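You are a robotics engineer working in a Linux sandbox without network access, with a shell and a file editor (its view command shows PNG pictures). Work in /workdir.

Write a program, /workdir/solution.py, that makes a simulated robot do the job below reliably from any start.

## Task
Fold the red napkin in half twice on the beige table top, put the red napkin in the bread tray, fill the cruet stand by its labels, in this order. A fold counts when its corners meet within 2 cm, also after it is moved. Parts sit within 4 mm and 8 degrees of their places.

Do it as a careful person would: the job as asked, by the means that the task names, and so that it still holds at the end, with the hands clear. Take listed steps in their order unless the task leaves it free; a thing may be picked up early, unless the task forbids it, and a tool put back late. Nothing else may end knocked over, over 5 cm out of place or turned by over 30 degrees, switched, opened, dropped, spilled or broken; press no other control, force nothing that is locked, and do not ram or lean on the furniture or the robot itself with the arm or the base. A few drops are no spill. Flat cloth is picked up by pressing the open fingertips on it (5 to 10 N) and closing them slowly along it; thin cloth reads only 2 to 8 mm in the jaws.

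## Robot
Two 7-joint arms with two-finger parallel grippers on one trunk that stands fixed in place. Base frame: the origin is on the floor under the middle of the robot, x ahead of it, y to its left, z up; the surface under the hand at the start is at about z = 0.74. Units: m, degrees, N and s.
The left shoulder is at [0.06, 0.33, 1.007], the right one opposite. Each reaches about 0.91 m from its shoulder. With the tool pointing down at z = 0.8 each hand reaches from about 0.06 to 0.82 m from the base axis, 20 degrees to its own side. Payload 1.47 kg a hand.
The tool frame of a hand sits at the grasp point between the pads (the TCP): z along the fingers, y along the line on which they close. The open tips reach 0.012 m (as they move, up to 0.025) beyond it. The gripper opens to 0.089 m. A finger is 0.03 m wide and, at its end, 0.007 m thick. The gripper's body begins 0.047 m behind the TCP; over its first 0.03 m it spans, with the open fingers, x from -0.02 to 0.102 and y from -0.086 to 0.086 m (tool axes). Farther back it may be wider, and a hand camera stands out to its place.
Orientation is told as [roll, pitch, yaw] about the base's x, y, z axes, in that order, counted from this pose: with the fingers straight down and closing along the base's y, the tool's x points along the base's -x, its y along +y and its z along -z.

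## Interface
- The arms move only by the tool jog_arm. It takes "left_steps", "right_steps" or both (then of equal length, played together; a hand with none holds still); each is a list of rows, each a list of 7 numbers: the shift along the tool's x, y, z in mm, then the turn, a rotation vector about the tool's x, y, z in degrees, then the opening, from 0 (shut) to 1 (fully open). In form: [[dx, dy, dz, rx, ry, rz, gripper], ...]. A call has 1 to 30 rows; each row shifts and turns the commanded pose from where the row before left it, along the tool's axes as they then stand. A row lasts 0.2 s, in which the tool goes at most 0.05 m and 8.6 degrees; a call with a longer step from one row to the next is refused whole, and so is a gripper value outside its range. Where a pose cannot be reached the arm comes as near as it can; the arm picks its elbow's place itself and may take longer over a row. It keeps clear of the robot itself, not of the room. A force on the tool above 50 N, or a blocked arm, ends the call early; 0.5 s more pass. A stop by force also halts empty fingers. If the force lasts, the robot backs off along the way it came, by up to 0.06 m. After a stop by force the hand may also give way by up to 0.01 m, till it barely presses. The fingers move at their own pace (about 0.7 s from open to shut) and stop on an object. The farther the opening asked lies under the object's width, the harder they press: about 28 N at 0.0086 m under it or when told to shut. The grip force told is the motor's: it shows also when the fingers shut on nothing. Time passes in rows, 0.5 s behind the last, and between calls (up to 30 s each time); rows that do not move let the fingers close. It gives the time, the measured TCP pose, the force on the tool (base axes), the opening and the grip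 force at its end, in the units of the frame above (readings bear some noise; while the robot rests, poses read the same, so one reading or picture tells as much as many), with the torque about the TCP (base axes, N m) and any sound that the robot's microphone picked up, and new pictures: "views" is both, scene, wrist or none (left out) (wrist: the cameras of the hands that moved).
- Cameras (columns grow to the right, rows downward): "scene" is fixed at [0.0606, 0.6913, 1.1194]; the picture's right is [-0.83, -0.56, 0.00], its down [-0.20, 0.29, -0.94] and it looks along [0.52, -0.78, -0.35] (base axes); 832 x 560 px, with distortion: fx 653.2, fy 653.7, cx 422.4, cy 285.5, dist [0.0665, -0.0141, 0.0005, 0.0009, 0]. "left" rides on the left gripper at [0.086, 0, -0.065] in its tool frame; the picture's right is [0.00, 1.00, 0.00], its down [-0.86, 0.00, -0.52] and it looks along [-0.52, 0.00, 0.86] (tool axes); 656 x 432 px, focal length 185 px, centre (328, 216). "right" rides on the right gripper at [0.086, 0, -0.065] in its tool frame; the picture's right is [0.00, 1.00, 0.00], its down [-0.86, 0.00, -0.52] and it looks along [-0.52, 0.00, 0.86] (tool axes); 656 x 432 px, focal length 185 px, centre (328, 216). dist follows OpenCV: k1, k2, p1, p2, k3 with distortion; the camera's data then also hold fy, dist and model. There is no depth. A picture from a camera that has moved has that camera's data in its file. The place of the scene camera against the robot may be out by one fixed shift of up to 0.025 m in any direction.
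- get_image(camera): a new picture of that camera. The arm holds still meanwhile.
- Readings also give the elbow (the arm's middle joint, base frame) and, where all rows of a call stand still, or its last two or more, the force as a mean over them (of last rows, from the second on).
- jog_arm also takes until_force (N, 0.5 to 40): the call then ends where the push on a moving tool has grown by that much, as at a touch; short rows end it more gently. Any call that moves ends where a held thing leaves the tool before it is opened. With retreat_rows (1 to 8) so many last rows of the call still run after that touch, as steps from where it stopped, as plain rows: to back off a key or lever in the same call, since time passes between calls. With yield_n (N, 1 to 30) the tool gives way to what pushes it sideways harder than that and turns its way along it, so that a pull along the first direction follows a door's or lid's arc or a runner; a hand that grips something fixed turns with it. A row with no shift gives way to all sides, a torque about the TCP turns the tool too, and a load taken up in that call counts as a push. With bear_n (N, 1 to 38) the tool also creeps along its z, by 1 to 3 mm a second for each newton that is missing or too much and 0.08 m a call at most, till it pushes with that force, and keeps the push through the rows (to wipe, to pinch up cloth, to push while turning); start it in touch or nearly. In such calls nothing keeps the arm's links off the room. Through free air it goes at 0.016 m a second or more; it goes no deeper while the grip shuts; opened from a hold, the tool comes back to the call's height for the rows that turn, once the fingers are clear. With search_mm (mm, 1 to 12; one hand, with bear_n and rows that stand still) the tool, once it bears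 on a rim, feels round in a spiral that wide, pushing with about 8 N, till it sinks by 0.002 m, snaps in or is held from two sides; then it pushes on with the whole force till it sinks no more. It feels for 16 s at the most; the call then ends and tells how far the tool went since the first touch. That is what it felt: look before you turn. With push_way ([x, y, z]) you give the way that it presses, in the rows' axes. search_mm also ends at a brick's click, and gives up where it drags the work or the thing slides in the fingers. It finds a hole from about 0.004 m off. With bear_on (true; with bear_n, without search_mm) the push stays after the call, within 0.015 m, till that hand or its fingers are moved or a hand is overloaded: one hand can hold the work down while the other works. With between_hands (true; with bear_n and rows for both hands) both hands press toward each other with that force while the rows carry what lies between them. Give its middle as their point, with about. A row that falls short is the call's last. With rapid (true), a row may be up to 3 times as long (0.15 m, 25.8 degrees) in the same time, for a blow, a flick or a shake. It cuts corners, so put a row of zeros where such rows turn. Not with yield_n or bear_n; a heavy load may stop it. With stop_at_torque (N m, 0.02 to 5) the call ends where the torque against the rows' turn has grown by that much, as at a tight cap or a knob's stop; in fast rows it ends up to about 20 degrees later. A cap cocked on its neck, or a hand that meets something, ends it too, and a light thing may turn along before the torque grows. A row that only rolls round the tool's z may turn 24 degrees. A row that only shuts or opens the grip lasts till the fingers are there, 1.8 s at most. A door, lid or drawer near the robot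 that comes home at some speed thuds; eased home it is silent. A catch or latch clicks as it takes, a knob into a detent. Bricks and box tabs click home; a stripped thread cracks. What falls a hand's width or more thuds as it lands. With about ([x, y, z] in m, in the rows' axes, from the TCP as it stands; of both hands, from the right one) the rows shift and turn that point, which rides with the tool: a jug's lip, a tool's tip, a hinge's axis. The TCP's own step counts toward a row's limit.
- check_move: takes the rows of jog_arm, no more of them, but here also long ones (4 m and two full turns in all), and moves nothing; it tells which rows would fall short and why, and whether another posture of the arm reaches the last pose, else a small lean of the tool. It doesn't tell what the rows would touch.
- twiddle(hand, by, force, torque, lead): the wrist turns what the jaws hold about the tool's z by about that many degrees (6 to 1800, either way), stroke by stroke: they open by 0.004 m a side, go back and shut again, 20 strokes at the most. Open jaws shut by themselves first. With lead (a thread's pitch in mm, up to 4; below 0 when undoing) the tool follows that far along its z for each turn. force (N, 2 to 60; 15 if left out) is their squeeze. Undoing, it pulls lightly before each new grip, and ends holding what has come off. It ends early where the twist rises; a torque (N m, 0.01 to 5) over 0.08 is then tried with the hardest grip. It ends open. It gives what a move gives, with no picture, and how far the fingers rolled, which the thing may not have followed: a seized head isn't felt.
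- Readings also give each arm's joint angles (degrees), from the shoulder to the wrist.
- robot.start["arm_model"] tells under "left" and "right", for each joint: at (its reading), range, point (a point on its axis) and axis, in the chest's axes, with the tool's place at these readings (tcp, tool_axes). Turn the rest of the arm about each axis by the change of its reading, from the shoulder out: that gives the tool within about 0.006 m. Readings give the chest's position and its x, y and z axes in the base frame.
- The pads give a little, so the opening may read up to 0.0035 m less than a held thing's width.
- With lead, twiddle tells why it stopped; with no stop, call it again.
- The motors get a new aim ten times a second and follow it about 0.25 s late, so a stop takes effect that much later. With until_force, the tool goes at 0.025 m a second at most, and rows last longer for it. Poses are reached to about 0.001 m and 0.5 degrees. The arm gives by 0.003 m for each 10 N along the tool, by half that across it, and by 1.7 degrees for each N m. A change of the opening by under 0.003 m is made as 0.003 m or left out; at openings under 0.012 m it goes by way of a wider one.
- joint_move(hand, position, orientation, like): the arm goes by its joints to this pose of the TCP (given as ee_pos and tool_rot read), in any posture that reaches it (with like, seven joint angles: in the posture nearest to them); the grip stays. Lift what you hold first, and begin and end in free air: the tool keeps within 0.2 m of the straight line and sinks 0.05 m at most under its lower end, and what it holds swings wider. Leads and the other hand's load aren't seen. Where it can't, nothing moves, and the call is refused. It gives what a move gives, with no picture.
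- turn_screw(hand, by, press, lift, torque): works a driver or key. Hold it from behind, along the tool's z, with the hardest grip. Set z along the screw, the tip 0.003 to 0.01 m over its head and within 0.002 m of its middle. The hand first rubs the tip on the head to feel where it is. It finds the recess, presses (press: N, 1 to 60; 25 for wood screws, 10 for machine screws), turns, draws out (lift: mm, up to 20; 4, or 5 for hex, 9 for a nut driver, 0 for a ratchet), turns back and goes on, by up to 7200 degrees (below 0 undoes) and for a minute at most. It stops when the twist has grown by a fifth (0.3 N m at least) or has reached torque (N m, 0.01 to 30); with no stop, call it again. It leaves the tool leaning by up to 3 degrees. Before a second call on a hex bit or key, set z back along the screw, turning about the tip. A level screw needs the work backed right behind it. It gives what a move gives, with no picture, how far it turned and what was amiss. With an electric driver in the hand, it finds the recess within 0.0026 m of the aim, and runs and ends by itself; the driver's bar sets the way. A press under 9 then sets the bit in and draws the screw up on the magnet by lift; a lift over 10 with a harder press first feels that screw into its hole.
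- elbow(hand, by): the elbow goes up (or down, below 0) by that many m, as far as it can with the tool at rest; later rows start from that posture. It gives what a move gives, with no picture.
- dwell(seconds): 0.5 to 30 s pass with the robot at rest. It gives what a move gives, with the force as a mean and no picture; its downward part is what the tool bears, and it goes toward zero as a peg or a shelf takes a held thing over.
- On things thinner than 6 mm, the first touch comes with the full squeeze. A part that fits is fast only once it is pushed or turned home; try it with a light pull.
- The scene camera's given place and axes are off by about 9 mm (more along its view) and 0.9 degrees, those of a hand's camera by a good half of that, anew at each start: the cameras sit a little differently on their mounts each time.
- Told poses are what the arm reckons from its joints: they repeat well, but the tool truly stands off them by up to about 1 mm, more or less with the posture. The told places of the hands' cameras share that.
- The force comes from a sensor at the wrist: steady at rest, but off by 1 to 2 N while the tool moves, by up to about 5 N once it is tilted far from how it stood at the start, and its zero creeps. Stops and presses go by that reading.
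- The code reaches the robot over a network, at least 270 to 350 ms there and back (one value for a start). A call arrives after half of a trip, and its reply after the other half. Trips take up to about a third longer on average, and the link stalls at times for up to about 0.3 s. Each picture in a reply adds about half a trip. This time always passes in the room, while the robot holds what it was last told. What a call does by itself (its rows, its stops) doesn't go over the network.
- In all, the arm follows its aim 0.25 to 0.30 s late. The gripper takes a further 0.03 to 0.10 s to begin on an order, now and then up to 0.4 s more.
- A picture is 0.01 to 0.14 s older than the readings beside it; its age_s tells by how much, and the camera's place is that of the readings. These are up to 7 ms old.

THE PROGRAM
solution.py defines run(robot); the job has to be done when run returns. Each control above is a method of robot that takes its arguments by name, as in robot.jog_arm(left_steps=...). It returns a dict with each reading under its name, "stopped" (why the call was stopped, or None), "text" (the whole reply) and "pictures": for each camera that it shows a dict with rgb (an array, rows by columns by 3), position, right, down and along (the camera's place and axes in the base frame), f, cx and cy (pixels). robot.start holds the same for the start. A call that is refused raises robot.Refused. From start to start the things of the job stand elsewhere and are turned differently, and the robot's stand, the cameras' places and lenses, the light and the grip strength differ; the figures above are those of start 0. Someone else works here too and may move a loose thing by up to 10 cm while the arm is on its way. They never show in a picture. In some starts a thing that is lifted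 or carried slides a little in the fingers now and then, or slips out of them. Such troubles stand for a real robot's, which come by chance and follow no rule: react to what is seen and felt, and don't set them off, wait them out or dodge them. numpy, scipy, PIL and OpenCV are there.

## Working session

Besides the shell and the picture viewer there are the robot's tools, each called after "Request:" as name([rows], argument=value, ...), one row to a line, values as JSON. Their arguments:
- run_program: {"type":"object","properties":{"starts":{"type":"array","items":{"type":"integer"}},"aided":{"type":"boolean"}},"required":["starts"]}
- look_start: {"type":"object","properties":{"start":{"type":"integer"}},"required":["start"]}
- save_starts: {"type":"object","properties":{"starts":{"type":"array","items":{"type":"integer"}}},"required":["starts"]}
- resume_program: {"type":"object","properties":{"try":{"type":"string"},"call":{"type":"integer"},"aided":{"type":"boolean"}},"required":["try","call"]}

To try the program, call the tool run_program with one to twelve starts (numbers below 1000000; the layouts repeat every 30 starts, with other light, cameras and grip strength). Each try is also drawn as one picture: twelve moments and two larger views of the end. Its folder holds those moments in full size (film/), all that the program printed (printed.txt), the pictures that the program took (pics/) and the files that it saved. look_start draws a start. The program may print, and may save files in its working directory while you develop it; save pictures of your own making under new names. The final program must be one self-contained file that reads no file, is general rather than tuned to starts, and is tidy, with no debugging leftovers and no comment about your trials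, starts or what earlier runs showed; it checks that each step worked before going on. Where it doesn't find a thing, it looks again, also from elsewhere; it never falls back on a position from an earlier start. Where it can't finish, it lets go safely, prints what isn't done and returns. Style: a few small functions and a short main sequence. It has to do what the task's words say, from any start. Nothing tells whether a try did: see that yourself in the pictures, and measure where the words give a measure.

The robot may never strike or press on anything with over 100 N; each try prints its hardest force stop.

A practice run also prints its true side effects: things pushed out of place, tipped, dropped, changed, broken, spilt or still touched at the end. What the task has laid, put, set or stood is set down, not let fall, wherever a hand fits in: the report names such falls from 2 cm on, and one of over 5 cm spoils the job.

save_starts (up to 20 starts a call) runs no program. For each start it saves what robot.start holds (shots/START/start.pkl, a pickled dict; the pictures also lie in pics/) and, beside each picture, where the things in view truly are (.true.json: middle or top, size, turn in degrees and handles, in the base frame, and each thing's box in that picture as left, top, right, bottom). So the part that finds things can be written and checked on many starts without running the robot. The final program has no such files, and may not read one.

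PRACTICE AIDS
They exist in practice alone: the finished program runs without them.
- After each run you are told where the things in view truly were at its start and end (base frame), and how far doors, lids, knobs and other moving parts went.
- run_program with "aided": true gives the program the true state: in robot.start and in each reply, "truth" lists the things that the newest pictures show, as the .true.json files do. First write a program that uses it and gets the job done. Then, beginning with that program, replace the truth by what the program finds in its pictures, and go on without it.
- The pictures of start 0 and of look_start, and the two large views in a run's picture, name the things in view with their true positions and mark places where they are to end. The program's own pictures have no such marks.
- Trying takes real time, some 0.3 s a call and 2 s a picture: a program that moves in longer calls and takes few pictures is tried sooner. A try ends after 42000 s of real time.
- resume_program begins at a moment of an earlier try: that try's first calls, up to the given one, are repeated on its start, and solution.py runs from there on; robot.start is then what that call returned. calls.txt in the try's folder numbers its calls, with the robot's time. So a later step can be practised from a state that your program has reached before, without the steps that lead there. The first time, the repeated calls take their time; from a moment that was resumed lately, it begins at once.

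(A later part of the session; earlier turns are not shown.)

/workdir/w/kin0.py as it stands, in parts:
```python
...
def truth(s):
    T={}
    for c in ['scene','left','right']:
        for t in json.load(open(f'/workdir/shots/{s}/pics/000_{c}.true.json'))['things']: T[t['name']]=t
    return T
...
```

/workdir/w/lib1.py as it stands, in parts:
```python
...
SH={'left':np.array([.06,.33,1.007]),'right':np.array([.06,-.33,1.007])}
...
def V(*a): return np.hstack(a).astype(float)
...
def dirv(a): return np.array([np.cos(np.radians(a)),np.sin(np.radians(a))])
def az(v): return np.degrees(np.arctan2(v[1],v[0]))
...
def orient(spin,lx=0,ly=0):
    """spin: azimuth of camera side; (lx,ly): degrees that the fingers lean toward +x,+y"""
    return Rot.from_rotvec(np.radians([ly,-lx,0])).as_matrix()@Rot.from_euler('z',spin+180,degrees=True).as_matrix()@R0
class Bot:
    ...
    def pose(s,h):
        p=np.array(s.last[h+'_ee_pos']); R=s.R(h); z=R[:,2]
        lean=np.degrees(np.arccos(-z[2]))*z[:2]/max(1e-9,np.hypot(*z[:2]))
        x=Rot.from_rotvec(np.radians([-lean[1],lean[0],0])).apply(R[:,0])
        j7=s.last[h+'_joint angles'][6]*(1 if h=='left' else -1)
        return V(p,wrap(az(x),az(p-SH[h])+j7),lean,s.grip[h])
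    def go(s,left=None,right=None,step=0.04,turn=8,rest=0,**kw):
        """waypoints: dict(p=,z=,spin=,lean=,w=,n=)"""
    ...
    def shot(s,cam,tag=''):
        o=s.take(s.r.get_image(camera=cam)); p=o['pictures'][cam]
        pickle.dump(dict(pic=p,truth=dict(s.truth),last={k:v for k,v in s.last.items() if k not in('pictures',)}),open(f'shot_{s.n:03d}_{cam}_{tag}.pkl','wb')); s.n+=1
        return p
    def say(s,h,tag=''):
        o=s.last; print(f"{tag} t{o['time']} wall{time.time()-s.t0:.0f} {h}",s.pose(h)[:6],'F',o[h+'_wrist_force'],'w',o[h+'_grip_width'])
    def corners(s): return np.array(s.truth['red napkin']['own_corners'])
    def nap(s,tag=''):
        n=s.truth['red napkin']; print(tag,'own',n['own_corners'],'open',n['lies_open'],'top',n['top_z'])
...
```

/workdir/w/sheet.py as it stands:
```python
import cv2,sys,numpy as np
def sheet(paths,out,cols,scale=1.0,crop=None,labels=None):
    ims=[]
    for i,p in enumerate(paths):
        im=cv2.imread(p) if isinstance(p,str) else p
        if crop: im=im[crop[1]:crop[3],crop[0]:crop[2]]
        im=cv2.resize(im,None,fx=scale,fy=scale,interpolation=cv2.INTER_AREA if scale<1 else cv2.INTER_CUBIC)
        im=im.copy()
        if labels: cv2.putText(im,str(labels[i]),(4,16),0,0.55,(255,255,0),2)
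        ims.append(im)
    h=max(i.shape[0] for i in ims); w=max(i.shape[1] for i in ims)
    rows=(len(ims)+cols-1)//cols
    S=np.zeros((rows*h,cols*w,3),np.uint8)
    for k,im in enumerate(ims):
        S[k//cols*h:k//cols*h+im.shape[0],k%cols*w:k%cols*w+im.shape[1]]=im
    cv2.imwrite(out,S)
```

Request:
run_program(starts=[1,8,10,15,19,28], aided=true)

```text
start 1: the program ran to its end; ended at 64 s after 25 calls; force stops 0; side effects: set napkin on the floor; set basket is still touched; picture: runs/004_start1/film.png
truly, at the start (base frame, m): red napkin middle [0.507, 0.167, 0.759], its own corners [[0.457, 0.264, 0.741], [0.476, 0.171, 0.741], [0.603, 0.084, 0.741], [0.451, 0.238, 0.762]], 22% lying open; beige table top top [0.66, 0.0, 0.74], turned -90.0 degrees; set basket top [0.439, -0.19, 0.744], turned -84.0 degrees; salt cellar middle [0.614, 0.001, 0.771], turned -131.0 degrees; pepper pot middle [0.605, -0.167, 0.771], turned 161.0 degrees; oil cruet middle [0.733, -0.163, 0.787], turned 67.0 degrees; vinegar cruet middle [0.625, -0.089, 0.787], turned 116.0 degrees; herb shaker middle [0.751, 0.2, 0.771], turned -86.0 degrees; bread tray middle [0.439, -0.19, 0.757], turned -84.0 degrees
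truly, at the end (base frame, m): beige table top top [0.66, 0.0, 0.74], turned -90.0 degrees; set basket top [0.437, -0.187, 0.744], turned -84.0 degrees; salt cellar middle [0.614, 0.001, 0.771], turned -131.0 degrees; pepper pot middle [0.605, -0.167, 0.771], turned 161.0 degrees; oil cruet middle [0.733, -0.163, 0.787], turned 67.0 degrees; vinegar cruet middle [0.625, -0.089, 0.787], turned 116.0 degrees; herb shaker middle [0.751, 0.2, 0.771], turned -86.0 degrees; bread tray middle [0.437, -0.187, 0.757], turned -84.0 degrees; cruet stand middle [0.712, 0.03, 0.752], turned -90.0 degrees
truly, parts that move: dough mixer guard turns from 0 (shut) to 80 (open) degrees: 0 at the start, 0 to 0 on the way, 0 at the end; dough mixer speed dial turns from 0 (shut) to 120 (open) degrees: 0 at the start, 0 to 0 on the way, 0 at the end
pinch t16.1 wall105 left [  0.463   0.253   0.766 -62.5     0.185  -0.355] F [-1.2, 0.0, 6.1] w 0.0023
SHORT left [  0.41    0.05    1.25  -62.5     0.185  -0.355   0.   ] [ 0.    -0.002 -0.004 -0.3   -0.274  0.309  0.   ] [50.7, 6.6, -13.8, 61.5, 1.8, 112.1, -25.2]
up t25.1 wall204 left [  0.41    0.049   1.246 -62.8    -0.089  -0.046] F [-0.5, -0.2, -0.4] w 0.0023
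hang own [[0.399, 0.069, 1.216], [0.372, 0.058, 1.014], [0.466, -0.072, 0.976], [0.412, 0.044, 1.221]] open 0.13 top 1.245
hang own [[0.391, 0.038, 1.216], [0.401, 0.006, 1.012], [0.531, 0.103, 0.975], [0.416, 0.051, 1.221]] open 0.13 top 1.245
laid t36.0 wall339 left [ 0.418  0.342  0.88  27.4   -0.089 -0.046] F [-0.5, 0.0, -0.3] w 0.0023
kite own [[0.399, 0.331, 0.851], [0.405, 0.201, 0.741], [0.552, 0.292, 0.741], [0.424, 0.344, 0.856]] open 0.16 top 0.88
SHORT right [  0.538   0.297   0.768 -90.      0.      0.      0.04 ] [-0.026 -0.068  0.08  -0.2    0.2   -0.001  0.   ] [50.3, 71.7, 3.9, 23.6, -3.9, 84.6, 142.0]
pinch t43.5 wall438 right [  0.513   0.229   0.832 -90.2     0.1    -0.1  ] F [0.4, 0.2, -0.2] w 0.0
taut t51.3 wall517 right [  0.52   -0.101   1.06  -90.2     0.2    -0.101] F [0.3, 0.0, -0.3] w 0.0
taut t51.3 wall517 left [ 0.52   0.33   1.06  89.7    0.1   -0.001] F [-0.7, -0.5, -0.5] w 0.0023
tent own [[0.52, 0.309, 1.03], [0.548, 0.312, 0.822], [0.549, 0.45, 0.791], [0.52, 0.337, 1.035]] open 0.12 top 1.059
SHORT right [  0.351  -0.09    0.79  -90.2     0.1    -0.1     0.   ] [ 0.005  0.003  0.009 -0.204  0.804  0.594  0.   ] [34.2, 1.4, 5.2, 147.7, -0.7, 29.9, 130.4]
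tri own [[0.408, 0.397, 0.016], [0.402, 0.509, 0.001], [0.411, 0.268, 0.004], [0.362, 0.453, 0.001]] open 0.21 top 0.066
end t62.8 wall627 left [ 0.46   0.199  1.    90.1    0.    -0.1  ] F [-0.8, -0.2, -0.1] w 0.0888

start 8: the program ran to its end; ended at 69 s after 25 calls; force stops 0; side effects: set napkin on the floor; picture: runs/004_start8/film.png
truly, at the start (base frame, m): red napkin middle [0.452, 0.065, 0.76], its own corners [[0.389, 0.176, 0.745], [0.433, 0.081, 0.74], [0.526, 0.013, 0.741], [0.428, 0.127, 0.794]], 22% lying open; beige table top top [0.66, -0.05, 0.74], turned -90.0 degrees; set basket top [0.44, -0.25, 0.744], turned -90.0 degrees; salt cellar middle [0.601, -0.137, 0.771], turned -137.0 degrees; pepper pot middle [0.712, -0.348, 0.771], turned 23.0 degrees; oil cruet middle [0.783, -0.368, 0.787], turned -87.0 degrees; vinegar cruet middle [0.735, -0.198, 0.787], turned 29.0 degrees; herb shaker middle [0.675, 0.195, 0.771], turned 3.0 degrees; bread tray middle [0.44, -0.25, 0.757], turned -90.0 degrees; cruet stand middle [0.712, -0.02, 0.752], turned -90.0 degrees
truly, at the end (base frame, m): beige table top top [0.66, -0.05, 0.74], turned -90.0 degrees; set basket top [0.44, -0.25, 0.744], turned -90.0 degrees; salt cellar middle [0.601, -0.137, 0.771], turned -137.0 degrees; pepper pot middle [0.712, -0.348, 0.771], turned 23.0 degrees; oil cruet middle [0.783, -0.368, 0.787], turned -87.0 degrees; vinegar cruet middle [0.735, -0.198, 0.787], turned 29.0 degrees; herb shaker middle [0.675, 0.195, 0.771], turned 3.0 degrees; bread tray middle [0.44, -0.25, 0.757], turned -90.0 degrees; cruet stand middle [0.712, -0.02, 0.752], turned -90.0 degrees
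truly, parts that move: dough mixer guard turns from 0 (shut) to 80 (open) degrees: 0 at the start, 0 to 0 on the way, 0 at the end; dough mixer speed dial turns from 0 (shut) to 120 (open) degrees: 0 at the start, 0 to 0 on the way, 0 at the end
pinch t16.5 wall104 left [  0.396   0.166   0.764 -60.4    -0.049   0.087] F [-1.8, 1.0, 5.5] w 0.0016
SHORT left [  0.41    0.      1.25  -60.4    -0.049   0.087   0.   ] [-0.004  0.001 -0.002  0.     0.     0.     0.   ] [34.7, 15.7, 13.3, 48.6, -4.0, 116.2, -14.7]
up t25.5 wall193 left [  0.406   0.001   1.248 -60.4    -0.049   0.087] F [-0.2, 0.2, 0.1] w 0.0016
hang own [[0.401, 0.009, 1.229], [0.454, -0.053, 0.955], [0.401, -0.065, 0.828], [0.492, -0.003, 0.993]] open 0.08 top 1.258
hang own [[0.398, -0.004, 1.228], [0.446, 0.052, 0.953], [0.476, 0.007, 0.827], [0.414, 0.081, 0.992]] open 0.09 top 1.258
laid t36.5 wall313 left [ 0.418  0.288  0.878 29.4    0.098 -0.174] F [0.3, 0.0, -0.3] w 0.0016
kite own [[0.411, 0.283, 0.859], [0.492, 0.142, 0.741], [0.482, -0.001, 0.741], [0.378, 0.145, 0.749]] open 0.27 top 0.888
pinch t47.9 wall434 right [  0.48    0.015   0.767 -89.899  -0.201   0.3  ] F [-0.9, -0.8, 7.0] w 0.0076
STOPPED stopped in row 4 (right hand): the held thing left the tool; the commanded pose is now the measured one
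SHORT left [ 0.52   0.28   1.06  90.     0.098 -0.174  0.   ] [ -0.07    0.006  -0.126 -42.5    -0.037   0.389   0.   ] [22.5, -13.1, -15.3, 136.0, -4.3, 56.6, 57.5]
SHORT right [  0.52   -0.07    1.06  -89.899  -0.201   0.3     0.   ] [-0.029  0.059 -0.209 -0.001  0.3    0.101  0.   ] [26.3, 20.3, 10.9, 111.2, -4.7, 48.7, 129.6]
taut t54.2 wall489 right [  0.49   -0.092   0.85  -89.9    -0.001   0.3  ] F [0.2, 0.2, 0.2] w 0.0
taut t54.2 wall489 left [ 0.45   0.286  0.933 47.5    0.135  0.147] F [-0.2, -0.1, 0.0] w 0.0016
tent own [[0.444, 0.279, 0.914], [0.492, 0.156, 0.741], [0.488, 0.015, 0.746], [0.38, 0.207, 0.741]] open 0.27 top 0.943
tri own [[0.681, 0.209, 0.026], [0.389, 0.309, 0.013], [0.339, 0.35, 0.001], [0.48, 0.449, 0.001]] open 0.4 top 0.032
end t67.4 wall590 left [ 0.461  0.149  0.998 47.6    0.067  0.074] F [0.2, 0.2, -0.2] w 0.0888

start 10: the program ran to its end; ended at 66 s after 25 calls; force stops 0; side effects: set napkin is still touched; picture: runs/004_start10/film.png
truly, at the start (base frame, m): red napkin middle [0.477, 0.075, 0.759], its own corners [[0.368, 0.147, 0.748], [0.453, 0.091, 0.742], [0.57, 0.037, 0.741], [0.421, 0.119, 0.773]], 22% lying open; beige table top top [0.66, 0.0, 0.74], turned -90.0 degrees; set basket top [0.416, -0.199, 0.744], turned -91.0 degrees; salt cellar middle [0.736, -0.173, 0.771], turned -3.0 degrees; pepper pot middle [0.71, -0.259, 0.771], turned -167.0 degrees; oil cruet middle [0.624, -0.284, 0.787], turned -139.0 degrees; vinegar cruet middle [0.668, -0.134, 0.787], turned -106.0 degrees; herb shaker middle [0.639, 0.315, 0.771], turned 161.0 degrees; bread tray middle [0.416, -0.199, 0.757], turned -91.0 degrees; cruet stand middle [0.712, 0.03, 0.752], turned -90.0 degrees
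truly, at the end (base frame, m): red napkin middle [0.368, 0.113, 0.747], its own corners [[0.318, 0.334, 0.746], [0.539, 0.17, 0.746], [0.392, -0.08, 0.743], [0.274, 0.069, 0.741]], 55% lying open; beige table top top [0.66, 0.0, 0.74], turned -90.0 degrees; set basket top [0.416, -0.199, 0.744], turned -91.0 degrees; salt cellar middle [0.736, -0.173, 0.771], turned -3.0 degrees; pepper pot middle [0.71, -0.259, 0.771], turned -167.0 degrees; oil cruet middle [0.624, -0.284, 0.787], turned -139.0 degrees; vinegar cruet middle [0.668, -0.134, 0.787], turned -106.0 degrees; herb shaker middle [0.639, 0.315, 0.771], turned 161.0 degrees; bread tray middle [0.416, -0.199, 0.757], turned -91.0 degrees; cruet stand middle [0.712, 0.03, 0.752], turned -90.0 degrees
truly, parts that move: dough mixer guard turns from 0 (shut) to 80 (open) degrees: 0 at the start, 0 to 0 on the way, 0 at the end; dough mixer speed dial turns from 0 (shut) to 120 (open) degrees: 0 at the start, 0 to 0 on the way, 0 at the end
pinch t17.6 wall116 left [  0.379   0.14    0.765 -33.299   0.724  -0.356] F [-0.5, 0.1, 5.6] w 0.002
SHORT left [  0.41    0.05    1.25  -33.299   0.724  -0.356   0.   ] [ 0.002 -0.002 -0.003 -0.001 -0.389  0.136  0.   ] [36.2, 6.5, 2.9, 61.3, -0.4, 111.8, 5.6]
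up t26.3 wall194 left [  0.412   0.049   1.247 -33.3     0.334  -0.22 ] F [-0.3, -0.2, -0.1] w 0.002
hang own [[0.401, 0.056, 1.232], [0.42, 0.03, 0.939], [0.494, 0.032, 0.799], [0.493, 0.023, 0.954]] open 0.11 top 1.235
hang own [[0.406, 0.038, 1.233], [0.429, 0.04, 0.938], [0.418, 0.102, 0.796], [0.44, 0.131, 0.953]] open 0.11 top 1.235
laid t37.0 wall302 left [ 0.419  0.339  0.879 56.2    0.222 -0.028] F [-0.1, -0.4, 0.2] w 0.002
kite own [[0.413, 0.329, 0.865], [0.484, 0.167, 0.74], [0.443, 0.083, 0.741], [0.375, 0.2, 0.751]] open 0.24 top 0.868
pinch t48.6 wall439 right [  0.442   0.099   0.767 -89.7     0.199   0.201] F [0.1, 0.5, 5.4] w 0.0076
SHORT left [ 0.52   0.33   1.06  90.     0.222 -0.028  0.   ] [ 0.001 -0.007 -0.    -0.299 -0.026 -0.673  0.   ] [24.9, -4.2, -23.4, 106.0, -1.0, 77.7, 91.3]
SHORT right [  0.52   -0.02    1.06  -89.7     0.199   0.201   0.   ] [-0.002  0.005 -0.003  0.201 -0.303  0.298  0.   ] [31.0, 15.5, 4.0, 82.8, -0.6, 81.6, 124.4]
STOPPED stopped in row 1 (right hand): the force on the tool changed by as much as was asked; the commanded pose now l
taut t53.7 wall489 right [  0.516  -0.021   1.058 -89.     -0.021   1.2  ] F [0.2, 6.9, -0.2] w 0.0036
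taut t53.7 wall489 left [ 0.521  0.317  1.06  89.4   -0.016 -1.5  ] F [-0.4, -7.1, 0.3] w 0.002
tent own [[0.521, 0.305, 1.047], [0.528, 0.178, 0.794], [0.488, -0.088, 0.947], [0.5, 0.071, 0.963]] open 0.11 top 1.05
tri own [[0.318, 0.334, 0.746], [0.539, 0.17, 0.746], [0.392, -0.08, 0.743], [0.274, 0.069, 0.741]] open 0.55 top 0.781
end t65.4 wall619 left [ 0.46   0.199  0.999 89.799 -0.103 -1.   ] F [-0.8, 0.0, 0.5] w 0.0884

start 15: the program ran to its end; ended at 65 s after 25 calls; force stops 0; side effects: set napkin is still touched; picture: runs/004_start15/film.png
truly, at the start (base frame, m): red napkin middle [0.494, 0.176, 0.758], its own corners [[0.4, 0.266, 0.759], [0.472, 0.192, 0.741], [0.584, 0.123, 0.741], [0.462, 0.236, 0.772]], 22% lying open; beige table top top [0.66, 0.05, 0.74], turned -90.0 degrees; set basket top [0.427, -0.15, 0.744], turned -93.0 degrees; salt cellar middle [0.653, -0.237, 0.771], turned -123.0 degrees; pepper pot middle [0.619, -0.002, 0.771], turned 119.0 degrees; oil cruet middle [0.724, -0.211, 0.787], turned -72.0 degrees; vinegar cruet middle [0.668, -0.09, 0.787], turned 39.0 degrees; herb shaker middle [0.733, 0.26, 0.771], turned 95.0 degrees; bread tray middle [0.427, -0.15, 0.757], turned -93.0 degrees; cruet stand middle [0.712, 0.08, 0.752], turned -90.0 degrees; drinks fridge door middle [0.43, -0.637, 0.956], turned to 0.0 degrees (shut 0.0, open 112.0)
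truly, at the end (base frame, m): red napkin middle [0.357, 0.15, 0.754], its own corners [[0.324, 0.121, 0.77], [0.312, 0.16, 0.759], [0.358, -0.013, 0.748], [0.45, 0.293, 0.741]], 26% lying open; beige table top top [0.66, 0.05, 0.74], turned -90.0 degrees; set basket top [0.427, -0.15, 0.744], turned -93.0 degrees; salt cellar middle [0.653, -0.237, 0.771], turned -123.0 degrees; pepper pot middle [0.619, -0.002, 0.771], turned 119.0 degrees; oil cruet middle [0.724, -0.211, 0.787], turned -72.0 degrees; vinegar cruet middle [0.668, -0.09, 0.787], turned 39.0 degrees; herb shaker middle [0.733, 0.26, 0.771], turned 95.0 degrees; bread tray middle [0.427, -0.15, 0.757], turned -93.0 degrees; cruet stand middle [0.712, 0.08, 0.752], turned -90.0 degrees
truly, parts that move: drinks fridge door turns from 0 (shut) to 112 (open) degrees: 0 at the start, 0 to 0 on the way, 0 at the end; dough mixer guard turns from 0 (shut) to 80 (open) degrees: 0 at the start, 0 to 0 on the way, 0 at the end; dough mixer speed dial turns from 0 (shut) to 120 (open) degrees: 0 at the start, 0 to 0 on the way, 0 at the end
pinch t15.8 wall91 left [  0.409   0.258   0.765 -43.6     0.      0.   ] F [0.0, 1.4, 4.2] w 0.0015
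up t24.7 wall175 left [  0.409   0.101   1.247 -43.6    -0.141  -0.003] F [-0.4, 0.2, -0.5] w 0.0015
hang own [[0.402, 0.108, 1.241], [0.472, 0.132, 0.955], [0.482, 0.039, 0.812], [0.498, 0.076, 0.982]] open 0.09 top 1.258
hang own [[0.404, 0.095, 1.242], [0.399, 0.179, 0.953], [0.486, 0.156, 0.808], [0.447, 0.181, 0.97]] open 0.09 top 1.256
laid t35.5 wall286 left [ 0.419  0.391  0.881 45.9   -0.067 -0.213] F [0.0, 0.1, -0.5] w 0.0015
kite own [[0.413, 0.385, 0.875], [0.422, 0.253, 0.741], [0.47, 0.126, 0.743], [0.451, 0.287, 0.741]] open 0.29 top 0.89
pinch t46.6 wall405 right [  0.468   0.142   0.768 -90.      0.1     0.3  ] F [0.1, 0.0, 6.0] w 0.0084
SHORT right [  0.52   0.03   1.06 -90.     0.1    0.3    0.  ] [-0.002  0.    -0.004  0.1    0.1   -0.2    0.   ] [38.8, 21.8, -0.8, 74.0, 0.2, 84.1, 128.0]
STOPPED stopped in row 1 (right hand): the force on the tool changed by as much as was asked; the commanded pose now l
taut t52.1 wall467 right [  0.517   0.018   1.057 -89.6     0.097   0.501] F [-0.4, 3.1, -0.1] w 0.002
taut t52.1 wall467 left [ 0.521  0.375  1.06  90.     0.    -0.6  ] F [-0.3, -3.6, -0.6] w 0.0015
tent own [[0.521, 0.367, 1.054], [0.497, 0.165, 0.954], [0.528, -0.02, 1.011], [0.514, 0.237, 0.813]] open 0.17 top 1.062
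SHORT left [ 0.35   0.377  0.95  90.     0.    -0.5    0.089] [ 0.    -0.004 -0.003  0.801  0.21  -0.197  0.   ] [5.3, -35.7, -12.8, 151.2, -7.4, 63.9, 88.8]
tri own [[0.324, 0.121, 0.77], [0.312, 0.16, 0.759], [0.358, -0.013, 0.748], [0.45, 0.293, 0.741]] open 0.26 top 0.795
end t63.4 wall608 left [ 0.459  0.251  1.002 90.1    0.101 -0.4  ] F [-0.2, 0.1, -0.2] w 0.0888

start 19: the program crashed; ended at 51 s after 20 calls; force stops 0; side effects: set napkin is still touched; picture: runs/004_start19/film.png
truly, at the start (base frame, m): red napkin middle [0.511, 0.116, 0.758], its own corners [[0.42, 0.214, 0.748], [0.493, 0.136, 0.741], [0.626, 0.076, 0.741], [0.464, 0.164, 0.783]], 23% lying open; beige table top top [0.61, -0.05, 0.74], turned -90.0 degrees; set basket top [0.39, -0.221, 0.744], turned -79.0 degrees; salt cellar middle [0.583, -0.351, 0.771], turned 50.0 degrees; pepper pot middle [0.57, -0.226, 0.771], turned 49.0 degrees; oil cruet middle [0.64, -0.311, 0.787], turned 97.0 degrees; vinegar cruet middle [0.652, -0.246, 0.787], turned 121.0 degrees; herb shaker middle [0.739, 0.066, 0.771], turned 113.0 degrees; cruet stand middle [0.662, -0.02, 0.752], turned -90.0 degrees; bread tray middle [0.39, -0.221, 0.757], turned -79.0 degrees
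truly, at the end (base frame, m): red napkin middle [0.475, 0.064, 0.986], its own corners [[0.478, 0.299, 1.057], [0.488, 0.057, 0.879], [0.458, -0.075, 1.02], [0.477, 0.08, 0.828]], 12% lying open; beige table top top [0.61, -0.05, 0.74], turned -90.0 degrees; set basket top [0.39, -0.221, 0.744], turned -79.0 degrees; salt cellar middle [0.583, -0.351, 0.771], turned 50.0 degrees; pepper pot middle [0.57, -0.226, 0.771], turned 49.0 degrees; vinegar cruet middle [0.652, -0.246, 0.787], turned 121.0 degrees; herb shaker middle [0.739, 0.066, 0.771], turned 113.0 degrees; bread tray middle [0.39, -0.221, 0.757], turned -79.0 degrees; cruet stand middle [0.662, -0.02, 0.752], turned -90.0 degrees
truly, parts that move: dough mixer guard turns from 0 (shut) to 80 (open) degrees: 0 at the start, 0 to 0 on the way, 0 at the end; dough mixer speed dial turns from 0 (shut) to 120 (open) degrees: 0 at the start, 0 to 0 on the way, 0 at the end
pinch t11.9 wall67 left [  0.431   0.205   0.766 -47.399   0.486  -0.233] F [-1.4, -0.6, 7.0] w 0.0077
SHORT left [  0.36    0.      1.25  -47.399   0.486  -0.233   0.   ] [ 0.001 -0.    -0.004  0.099 -0.344  0.227  0.   ] [34.4, 5.8, 15.2, 62.7, -1.7, 111.6, 1.5]
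up t20.8 wall154 left [  0.361  -0.      1.246 -47.3     0.141  -0.006] F [-0.3, 0.1, -0.4] w 0.0024
hang own [[0.359, 0.001, 1.239], [0.349, -0.006, 0.927], [0.408, 0.029, 0.786], [0.374, 0.027, 0.955]] open 0.1 top 1.239
hang own [[0.36, -0.001, 1.239], [0.366, -0.015, 0.924], [0.334, 0.036, 0.783], [0.339, 0.01, 0.952]] open 0.09 top 1.239
laid t31.8 wall259 left [ 0.369  0.29   0.879 42.6    0.344 -0.227] F [0.0, 0.0, 0.0] w 0.0024
kite own [[0.369, 0.289, 0.872], [0.363, 0.06, 0.757], [0.304, 0.04, 0.743], [0.335, 0.09, 0.752]] open 0.26 top 0.872
pinch t42.7 wall397 right [  0.308   0.054   0.767 -90.      0.1    -0.5  ] F [0.6, 0.7, 5.7] w 0.006
SHORT right [  0.47  -0.07   1.06 -90.     0.1   -0.5    0.  ] [-0.001  0.001 -0.004  0.099 -0.2    0.3    0.   ] [7.7, 1.3, 25.2, 100.8, -0.7, 78.2, 122.9]
STOPPED stopped in row 1 (right hand): the force on the tool changed by as much as was asked; the commanded pose now l
taut t48.3 wall460 right [  0.469  -0.081   1.057 -89.6    -0.102   0.299] F [0.4, 6.0, -0.3] w 0.0024
taut t48.3 wall460 left [ 0.471  0.273  1.062 89.605  0.594 -0.904] F [0.0, -5.6, -0.3] w 0.0024
tent own [[0.478, 0.297, 1.057], [0.489, 0.052, 0.885], [0.457, -0.084, 1.02], [0.477, 0.074, 0.835]] open 0.12 top 1.057
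solution.py:30: RuntimeWarning: invalid value encountered in arccos
  lean=np.degrees(np.arccos(-z[2]))*z[:2]/max(1e-9,np.hypot(*z[:2]))
Traceback (most recent call last):
  File "solution.py", line 97, in run
    b.go(left=W,right=W,step=0.02)
    ~~~~^^^^^^^^^^^^^^^^^^^^^^^^^^
  File "solution.py", line 49, in go
    k=max(k,d.get('n',1),int(np.ceil(np.linalg.norm(e[:3])/step)),int(np.ceil((abs(e[3])+np.hypot(*e[4:6]))/turn)))
                                                                  ~~~^^^^^^^^^^^^^^^^^^^^^^^^^^^^^^^^^^^^^^^^^^^^^
ValueError: cannot convert float NaN to integer

start 28: the program ran to its end; ended at 68 s after 25 calls; force stops 0; side effects: set napkin is still touched; picture: runs/004_start28/film.png
truly, at the start (base frame, m): red napkin middle [0.478, 0.119, 0.76], its own corners [[0.36, 0.158, 0.75], [0.442, 0.102, 0.741], [0.621, 0.075, 0.741], [0.411, 0.175, 0.772]], 21% lying open; beige table top top [0.61, -0.05, 0.74], turned -90.0 degrees; set basket top [0.449, -0.275, 0.744], turned -90.0 degrees; salt cellar middle [0.621, -0.274, 0.771], turned -63.0 degrees; pepper pot middle [0.567, -0.112, 0.771], turned 33.0 degrees; oil cruet middle [0.682, -0.29, 0.787], turned 16.0 degrees; vinegar cruet middle [0.7, -0.194, 0.787], turned 178.0 degrees; herb shaker middle [0.691, 0.227, 0.771], turned 157.0 degrees; bread tray middle [0.449, -0.275, 0.757], turned -90.0 degrees; cruet stand middle [0.662, -0.02, 0.752], turned -90.0 degrees
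truly, at the end (base frame, m): red napkin middle [0.319, 0.067, 0.75], its own corners [[0.291, 0.279, 0.741], [0.483, 0.104, 0.75], [0.296, -0.076, 0.762], [0.339, 0.033, 0.741]], 47% lying open; beige table top top [0.61, -0.05, 0.74], turned -90.0 degrees; set basket top [0.449, -0.275, 0.744], turned -90.0 degrees; salt cellar middle [0.621, -0.274, 0.771], turned -63.0 degrees; pepper pot middle [0.567, -0.112, 0.771], turned 33.0 degrees; oil cruet middle [0.682, -0.29, 0.787], turned 16.0 degrees; vinegar cruet middle [0.7, -0.194, 0.787], turned 178.0 degrees; herb shaker middle [0.691, 0.227, 0.771], turned 157.0 degrees; bread tray middle [0.449, -0.275, 0.757], turned -90.0 degrees; cruet stand middle [0.662, -0.02, 0.752], turned -90.0 degrees
truly, parts that move: dough mixer guard turns from 0 (shut) to 80 (open) degrees: 0 at the start, 0 to 0 on the way, 0 at the end; dough mixer speed dial turns from 0 (shut) to 120 (open) degrees: 0 at the start, 0 to 0 on the way, 0 at the end
pinch t21.0 wall152 left [  0.373   0.153   0.765 -18.1     0.349  -0.219] F [-0.1, 0.8, 6.2] w 0.0014
up t30.1 wall239 left [  0.36   -0.001   1.247 -18.2    -0.031  -0.095] F [0.3, 0.0, 0.1] w 0.0014
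hang own [[0.35, 0.002, 1.232], [0.371, 0.008, 0.933], [0.448, -0.022, 0.81], [0.37, 0.059, 0.975]] open 0.09 top 1.255
hang own [[0.357, -0.01, 1.232], [0.377, 0.003, 0.933], [0.356, 0.096, 0.808], [0.329, 0.039, 0.97]] open 0.09 top 1.252
laid t41.5 wall346 left [ 0.369  0.29   0.88  71.4    0.158 -0.159] F [0.1, 0.1, 0.1] w 0.0014
kite own [[0.367, 0.281, 0.865], [0.424, 0.109, 0.755], [0.348, 0.078, 0.74], [0.372, 0.154, 0.745]] open 0.26 top 0.885
pinch t48.9 wall415 right [  0.35    0.093   0.767 -90.1    -0.1     0.2  ] F [-0.5, -0.2, 6.2] w 0.0029
SHORT left [ 0.47   0.28   1.06  90.     0.063 -0.127  0.   ] [-0.001 -0.01   0.002 -0.496  0.326 -1.077  0.   ] [17.8, -13.4, -8.9, 115.4, -1.0, 77.3, 98.9]
SHORT right [  0.47  -0.07   1.06 -90.1   -0.1    0.2    0.  ] [-0.004  0.011  0.001  0.796  0.487  0.805  0.   ] [9.1, 1.0, 24.5, 100.6, 0.2, 77.6, 122.9]
STOPPED stopped in row 1 (right hand): the force on the tool changed by as much as was asked; the commanded pose now l
taut t54.4 wall481 right [  0.463  -0.06    1.063 -88.706   0.359   1.809] F [0.1, 10.0, -0.4] w 0.0029
taut t54.4 wall481 left [ 0.469  0.263  1.063 89.209  0.472 -2.007] F [-0.3, -10.0, 0.6] w 0.0014
tent own [[0.469, 0.253, 1.048], [0.489, 0.103, 0.824], [0.465, -0.079, 1.036], [0.449, 0.029, 0.958]] open 0.14 top 1.067
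tri own [[0.291, 0.279, 0.741], [0.483, 0.104, 0.75], [0.296, -0.076, 0.762], [0.339, 0.033, 0.741]] open 0.47 top 0.796
end t66.5 wall625 left [ 0.411  0.149  1.    89.801  0.096 -1.1  ] F [0.2, -0.5, -0.2] w 0.0889
```

```bash
cd /workdir; ls -la --time-style=full-iso runs/*/solution.py runs/*/printed.txt
```

```text
-rw-r--r-- 1 agent agent 3169 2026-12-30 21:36:40.735958337 +0000 runs/003_start0/printed.txt
-rw-r--r-- 1 agent agent 4028 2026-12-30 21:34:08.578884163 +0000 runs/003_start0/solution.py
-rw-r--r-- 1 agent agent 1795 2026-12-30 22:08:19.525844239 +0000 runs/004_start1/printed.txt
-rw-r--r-- 1 agent agent 6145 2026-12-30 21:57:51.557642419 +0000 runs/004_start1/solution.py
-rw-r--r-- 1 agent agent 1897 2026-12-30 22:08:14.466759092 +0000 runs/004_start10/printed.txt
-rw-r--r-- 1 agent agent 6145 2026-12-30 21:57:54.123814822 +0000 runs/004_start10/solution.py
-rw-r--r-- 1 agent agent 1736 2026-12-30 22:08:01.599409174 +0000 runs/004_start15/printed.txt
-rw-r--r-- 1 agent agent 6145 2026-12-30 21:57:52.764594329 +0000 runs/004_start15/solution.py
-rw-r--r-- 1 agent agent 2337 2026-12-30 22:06:01.506713959 +0000 runs/004_start19/printed.txt
-rw-r--r-- 1 agent agent 6145 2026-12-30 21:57:57.511551289 +0000 runs/004_start19/solution.py
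-rw-r--r-- 1 agent agent 1739 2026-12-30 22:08:19.307336649 +0000 runs/004_start28/printed.txt
-rw-r--r-- 1 agent agent 6145 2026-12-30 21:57:53.727895843 +0000 runs/004_start28/solution.py
-rw-r--r-- 1 agent agent 1914 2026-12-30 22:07:48.834980010 +0000 runs/004_start8/printed.txt
-rw-r--r-- 1 agent agent 6145 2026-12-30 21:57:57.465001618 +0000 runs/004_start8/solution.py
```

```bash
cd /workdir; cat > w/view.py <<'E'
import sys,glob,pickle,re,numpy as np,cv2
sys.path.insert(0,'/workdir/w')
from sheet import sheet
def proj(p,X):
    d=np.atleast_2d(X)-p['position']; z=d@p['along']
    return np.c_[p['cx']+p['f']*(d@p['right'])/z,p['cy']+p['f']*(d@p['down'])/z]
def topdown(p,x0,x1,y0,y1,res=0.001,z=0.741):
    xs=np.arange(x1,x0,-res); ys=np.arange(y1,y0,-res)
    X,Y=np.meshgrid(xs,ys,indexing='ij'); uv=proj(p,np.c_[X.ravel(),Y.ravel(),np.full(X.size,z)]).astype(np.float32)
    return cv2.remap(p['rgb'],uv[:,0].reshape(X.shape),uv[:,1].reshape(X.shape),cv2.INTER_CUBIC)
def load(f): return pickle.load(open(f,'rb'))
def draw(f,top=False,mark=True):
    d=load(f); p=d['pic']; K=np.array(d['truth']['red napkin']['own_corners']) if 'red napkin' in d['truth'] else np.zeros((0,3))
    if top:
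        T=d['truth'].get('beige table top',{}).get('top') or d['T']; x1,y1=T[0]+.05,T[1]+.40
        im=topdown(p,T[0]-.42,x1,T[1]-.12,y1)[...,::-1].copy()
        C=p['position']; G=C+(K-C)*((0.741-C[2])/(K[:,2:]-C[2])); uv=np.c_[(y1-G[:,1])*1000,(x1-G[:,0])*1000]
    else: im=p['rgb'][...,::-1].copy(); uv=proj(p,K) if len(K) else []
    if mark:
        for i,u in enumerate(uv):
            if abs(u).max()<3000: u=tuple(int(a) for a in u); cv2.circle(im,u,5,(255,255,0),1); cv2.putText(im,str(i),(u[0]+6,u[1]),0,0.5,(255,255,0),1)
    return im
if __name__=='__main__':
    cols=int(sys.argv[1]); scale=float(sys.argv[2]); ims=[];lab=[]
    for run in sorted(glob.glob('/workdir/runs/'+sys.argv[3]),key=lambda r:[int(x) for x in re.findall(r'\d+',r)]):
        for pat in sys.argv[4:]:
            top=pat.startswith('T:'); pat=pat[2:] if top else pat
            fs=sorted(glob.glob(run+'/shot_'+pat+'.pkl'))
            for f in fs: ims.append(draw(f,top)); lab.append(run.split('start')[-1]+' '+f.split('shot_')[-1][:-4])
            if not fs: ims.append(np.zeros((10,10,3),np.uint8)); lab.append('')
    sheet(ims,'/workdir/w/a.jpg',cols,scale,labels=lab)
E
python3 w/view.py 4 0.7 '004_*' 'T:*heap' '001*' 'T:*right_kite' 'T:*left_tri'
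```

```text
(no output)
```

View /workdir/w/a.jpg

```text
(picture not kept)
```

```bash
cd /workdir; ls runs/004_start15/film; python3 -c "
import sys,glob; sys.path.insert(0,'w')
from sheet import sheet
from view import *
ims=[draw(glob.glob(f'runs/004_start{s}/shot_*scene_tent.pkl')[0],mark=False)[0:430,150:680] for s in (10,15,19,28)]
ims+=[cv2.imread(f)[0:430,150:680] for f in sorted(glob.glob('runs/004_start15/film/*'))[-4:]]
sheet(ims,'w/a.jpg',4,0.8)"; cat runs/004_start15/calls.txt | tr '\n' ';'
```

```text
00_0s.png
01_5s.png
02_16s.png
03_23s.png
04_29s.png
05_36s.png
06_47s.png
07_52s.png
08_53s.png
09_58s.png
10_64s.png
11_65s.png
1 5.4 s jog_arm;2 5.7 s get_image;3 8.5 s jog_arm;4 15.8 s jog_arm;5 22.7 s jog_arm;6 24.7 s jog_arm;7 25.0 s get_image;8 29.0 s jog_arm;9 29.3 s get_image;10 35.5 s jog_arm;11 35.9 s get_image;12 36.4 s get_image;13 39.0 s jog_arm;14 46.6 s jog_arm;15 47.0 s get_image;16 50.2 s jog_arm;17 52.1 s jog_arm;18 52.4 s get_image;19 52.9 s get_image;20 54.1 s jog_arm;21 58.4 s jog_arm;22 61.5 s jog_arm;23 63.4 s jog_arm;24 63.7 s get_image;25 64.2 s get_image;
```

View /workdir/w/a.jpg

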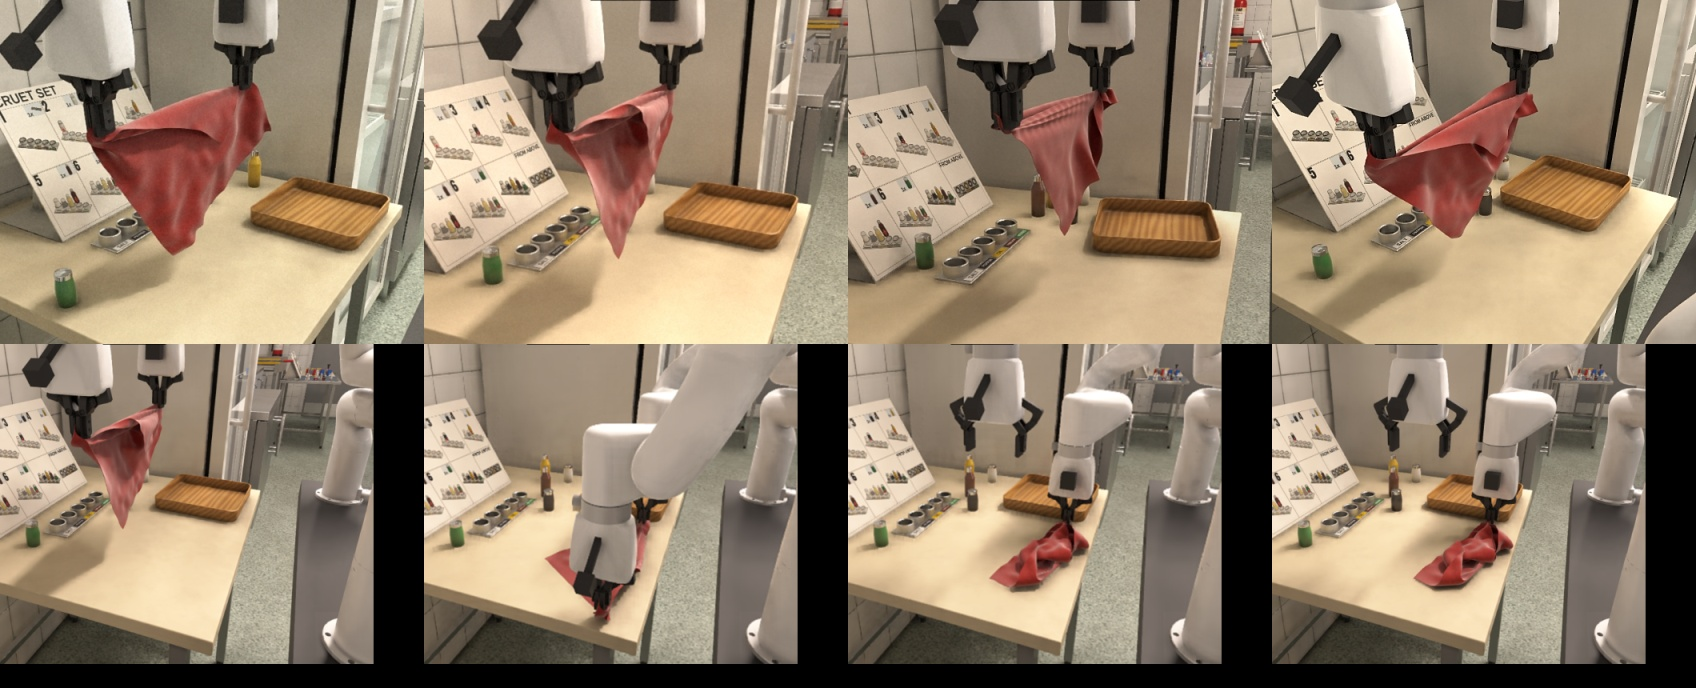

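```bash
cd /workdir; sed -i 's/np.degrees(np.arccos(-z\[2\]))/np.degrees(np.arccos(min(1,-z[2])))/' w/lib1.py
cat > w/e3.py <<'E'
def run(robot):
    b=Bot(robot)
    b.shot('left','r'); b.nap()
    b.go(left=[dict(w=0.05,n=3)]); b.shot('left','r'); b.nap()
    b.go(left=dict(z=0.83,w=0.06)); b.shot('left','r'); b.nap()
    b.go(left=dict(z=0.90,w=0.08)); b.shot('left','r'); b.nap()
    def chk(h,p,spin,lean=(0,0)):
        a=b.pose(h); P=[a,V(a[:2],0.9,spin,a[4:7]),V(p[:2],0.9,spin,lean,0),V(p,spin,lean,0)]
        Rs=[orient(*a[3:6]) for a in P]
        rows=[[*map(float,Rs[j].T@(P[j+1][:3]-P[j][:3])*1000),*map(float,Rot.from_matrix(Rs[j].T@Rs[j+1]).as_rotvec(degrees=True)),0.3] for j in range(len(P)-1)]
        o=robot.check_move(**{h+'_steps':rows}); print(h,p,spin,lean,o['text'][:260].replace('\n',' | '))
    for x in (.26,.23,.20):
        for lean in ((0,0),(-20,0)): chk('left',(x,.31,.766),90,lean)
    chk('left',(.23,.31,.766),0); chk('left',(.23,.31,1.1),90);chk('left',(.20,.25,.766),90)
E
cat w/lib1.py w/e3.py > solution.py
```

```text
(no output)
```

Request:
resume_program(try="004_start15", call=21, aided=true)

```text
start 15: the program ran to its end; ended at 68 s after 16 calls; force stops 0; side effects: set napkin is still touched; picture: runs/005_start15/film.png
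truly, at the start (base frame, m): red napkin middle [0.494, 0.176, 0.758], its own corners [[0.4, 0.266, 0.759], [0.472, 0.192, 0.741], [0.584, 0.123, 0.741], [0.462, 0.236, 0.772]], 22% lying open; beige table top top [0.66, 0.05, 0.74], turned -90.0 degrees; set basket top [0.427, -0.15, 0.744], turned -93.0 degrees; salt cellar middle [0.653, -0.237, 0.771], turned -123.0 degrees; pepper pot middle [0.619, -0.002, 0.771], turned 119.0 degrees; oil cruet middle [0.724, -0.211, 0.787], turned -72.0 degrees; vinegar cruet middle [0.668, -0.09, 0.787], turned 39.0 degrees; herb shaker middle [0.733, 0.26, 0.771], turned 95.0 degrees; bread tray middle [0.427, -0.15, 0.757], turned -93.0 degrees; cruet stand middle [0.712, 0.08, 0.752], turned -90.0 degrees; drinks fridge door middle [0.43, -0.637, 0.956], turned to 0.0 degrees (shut 0.0, open 112.0)
truly, at the end (base frame, m): red napkin middle [0.35, 0.205, 0.786], its own corners [[0.282, 0.427, 0.859], [0.311, 0.185, 0.751], [0.342, -0.012, 0.749], [0.498, 0.266, 0.741]], 40% lying open; beige table top top [0.66, 0.05, 0.74], turned -90.0 degrees; salt cellar middle [0.653, -0.237, 0.771], turned -123.0 degrees; pepper pot middle [0.619, -0.002, 0.771], turned 119.0 degrees; oil cruet middle [0.724, -0.211, 0.787], turned -72.0 degrees; vinegar cruet middle [0.668, -0.09, 0.787], turned 39.0 degrees; herb shaker middle [0.733, 0.26, 0.771], turned 95.0 degrees; bread tray middle [0.427, -0.15, 0.757], turned -93.0 degrees; cruet stand middle [0.712, 0.08, 0.752], turned -90.0 degrees; dough mixer guard middle [0.55, 0.553, 0.583], turned to 0.0 degrees (shut 0.0, open 80.0)
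truly, parts that move: drinks fridge door turns from 0 (shut) to 112 (open) degrees: 0 at the start, 0 to 0 on the way, 0 at the end; dough mixer guard turns from 0 (shut) to 80 (open) degrees: 0 at the start, 0 to 0 on the way, 0 at the end; dough mixer speed dial turns from 0 (shut) to 120 (open) degrees: 0 at the start, 0 to 0 on the way, 0 at the end
 own [[0.35, 0.369, 0.784], [0.384, 0.17, 0.743], [0.337, -0.015, 0.749], [0.52, 0.241, 0.741]] open 0.41 top 0.792
 own [[0.311, 0.425, 0.751], [0.384, 0.17, 0.743], [0.337, -0.016, 0.75], [0.52, 0.241, 0.741]] open 0.43 top 0.788
 own [[0.302, 0.432, 0.785], [0.378, 0.176, 0.741], [0.337, -0.015, 0.75], [0.52, 0.241, 0.741]] open 0.43 top 0.813
 own [[0.282, 0.427, 0.859], [0.317, 0.186, 0.75], [0.342, -0.012, 0.749], [0.498, 0.266, 0.741]] open 0.4 top 0.887
left (0.26, 0.31, 0.766) 90 (0, 0) every row is in reach
left (0.26, 0.31, 0.766) 90 (-20, 0) every row is in reach
left (0.23, 0.31, 0.766) 90 (0, 0) left hand would fall short: row 3 (row 3: joint 4 at its end (1 is at the shoulder); short by 0.01 m and 0.0 degrees; another posture of the arm reaches the last pose)
left (0.23, 0.31, 0.766) 90 (-20, 0) every row is in reach
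left (0.2, 0.31, 0.766) 90 (0, 0) left hand would fall short: row 2, 3 (row 2: the arm would meet the robot's body; short by 0.005 m and 0.0 degrees; no clear posture reaches the last pose from here; it does with the tool turned by [0.0, 15.0, 0.0] degrees about the base axes)
left (0.2, 0.31, 0.766) 90 (-20, 0) every row is in reach
left (0.23, 0.31, 0.766) 0 (0, 0) left hand would fall short: row 3 (row 3: joint 4 at its end (1 is at the shoulder); short by 0.01 m and 0.0 degrees; another posture of the arm reaches the last pose)
left (0.23, 0.31, 1.1) 90 (0, 0) every row is in reach
left (0.2, 0.25, 0.766) 90 (0, 0) left hand would fall short: row 3 (row 3: joint 2, 4 at its end (1 is at the shoulder); short by 0.035 m and 0.0 degrees; another posture of the arm reaches the last pose)
```

```bash
cd /workdir; ls runs; python3 w/view.py 2 0.9 '005_*' '*_r'
```

```text
003_start0
004_start1
004_start10
004_start15
004_start19
004_start28
004_start8
005_start15
```

View /workdir/w/a.jpg

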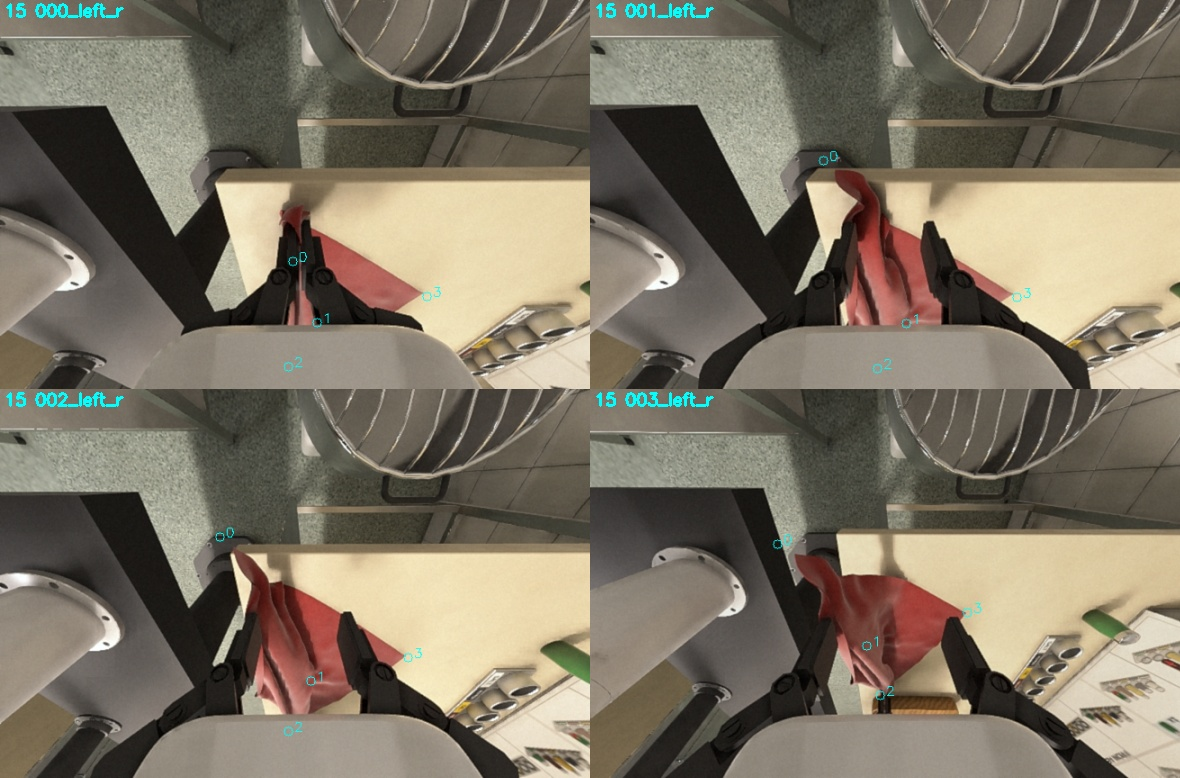

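```bash
cd /workdir; cat >> w/lib1.py <<'E'
_log=open('log.txt','a')
def print(*a):
    _log.write(' '.join(map(str,a))+'\n'); _log.flush()
E
cat > w/e4.py <<'E'
def run(robot):
    b=Bot(robot)
    b.go(left=dict(p=(.40,.15,1.10),spin=-120)); b.shot('left','s')
    T=np.array(b.truth['beige table top']['top'][:2]); rel=lambda x,y,z: V(T+[x,y],z)
    p=b.pose('right'); S=SH['right'][:2]
    if p[1]<-.4:
        a=az(p[:2]-S)
        b.go(right=dict(d=(-.07,0,0),w=0.02))
        a=az(b.pose('right')[:2]-S)
        b.go(right=dict(p=V(S+.25*dirv(a),1.33),spin=a-90)); b.say('right'); print(b.last['right_joint angles'],b.last['right_elbow'])
        for x in [a]+list(np.linspace(a,45,6))[1:]:
            b.go(right=dict(p=V(S+.15*dirv(x),1.33),spin=x-90)); b.say('right'); print(b.last['right_joint angles'],b.last['right_elbow'])
        b.go(right=dict(p=V(S+.3*dirv(45),1.25),w=FULL))
    b.go(right=dict(p=rel(-.33,-.2,1.12),spin=-60)); print(b.last['right_joint angles'],b.last['right_elbow'])
    for (x,y,z,sp,ln) in [(-.15,.12,1.0,-90,(0,0)),(-.15,.12,1.0,0,(15,0)),(-.1,.1,1.0,100,(0,0)),(-.08,.2,.93,60,(25,0)),(-.15,.10,.95,-120,(0,0))]:
        b.go(left=dict(p=rel(x,y,z),spin=sp,lean=ln)); b.shot('left','s'); print(b.last['left_joint angles'],b.last['left_elbow'])
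    b.go(left=dict(p=rel(-.25,.33,1.1),spin=60))
    for (x,y,z,sp,ln) in [(-.15,-.15,1.0,-90,(0,0)),(-.12,-.15,1.0,0,(15,0)),(-.1,-.15,1.0,100,(0,0)),(-.08,-.15,.93,150,(-10,0)),(-.05,-.05,.93,0,(30,10))]:
        b.go(right=dict(p=rel(x,y,z),spin=sp,lean=ln)); b.shot('right','s'); print(b.last['right_joint angles'],b.last['right_elbow'])
E
cat w/lib1.py w/e4.py > solution.py
```

```text
(no output)
```

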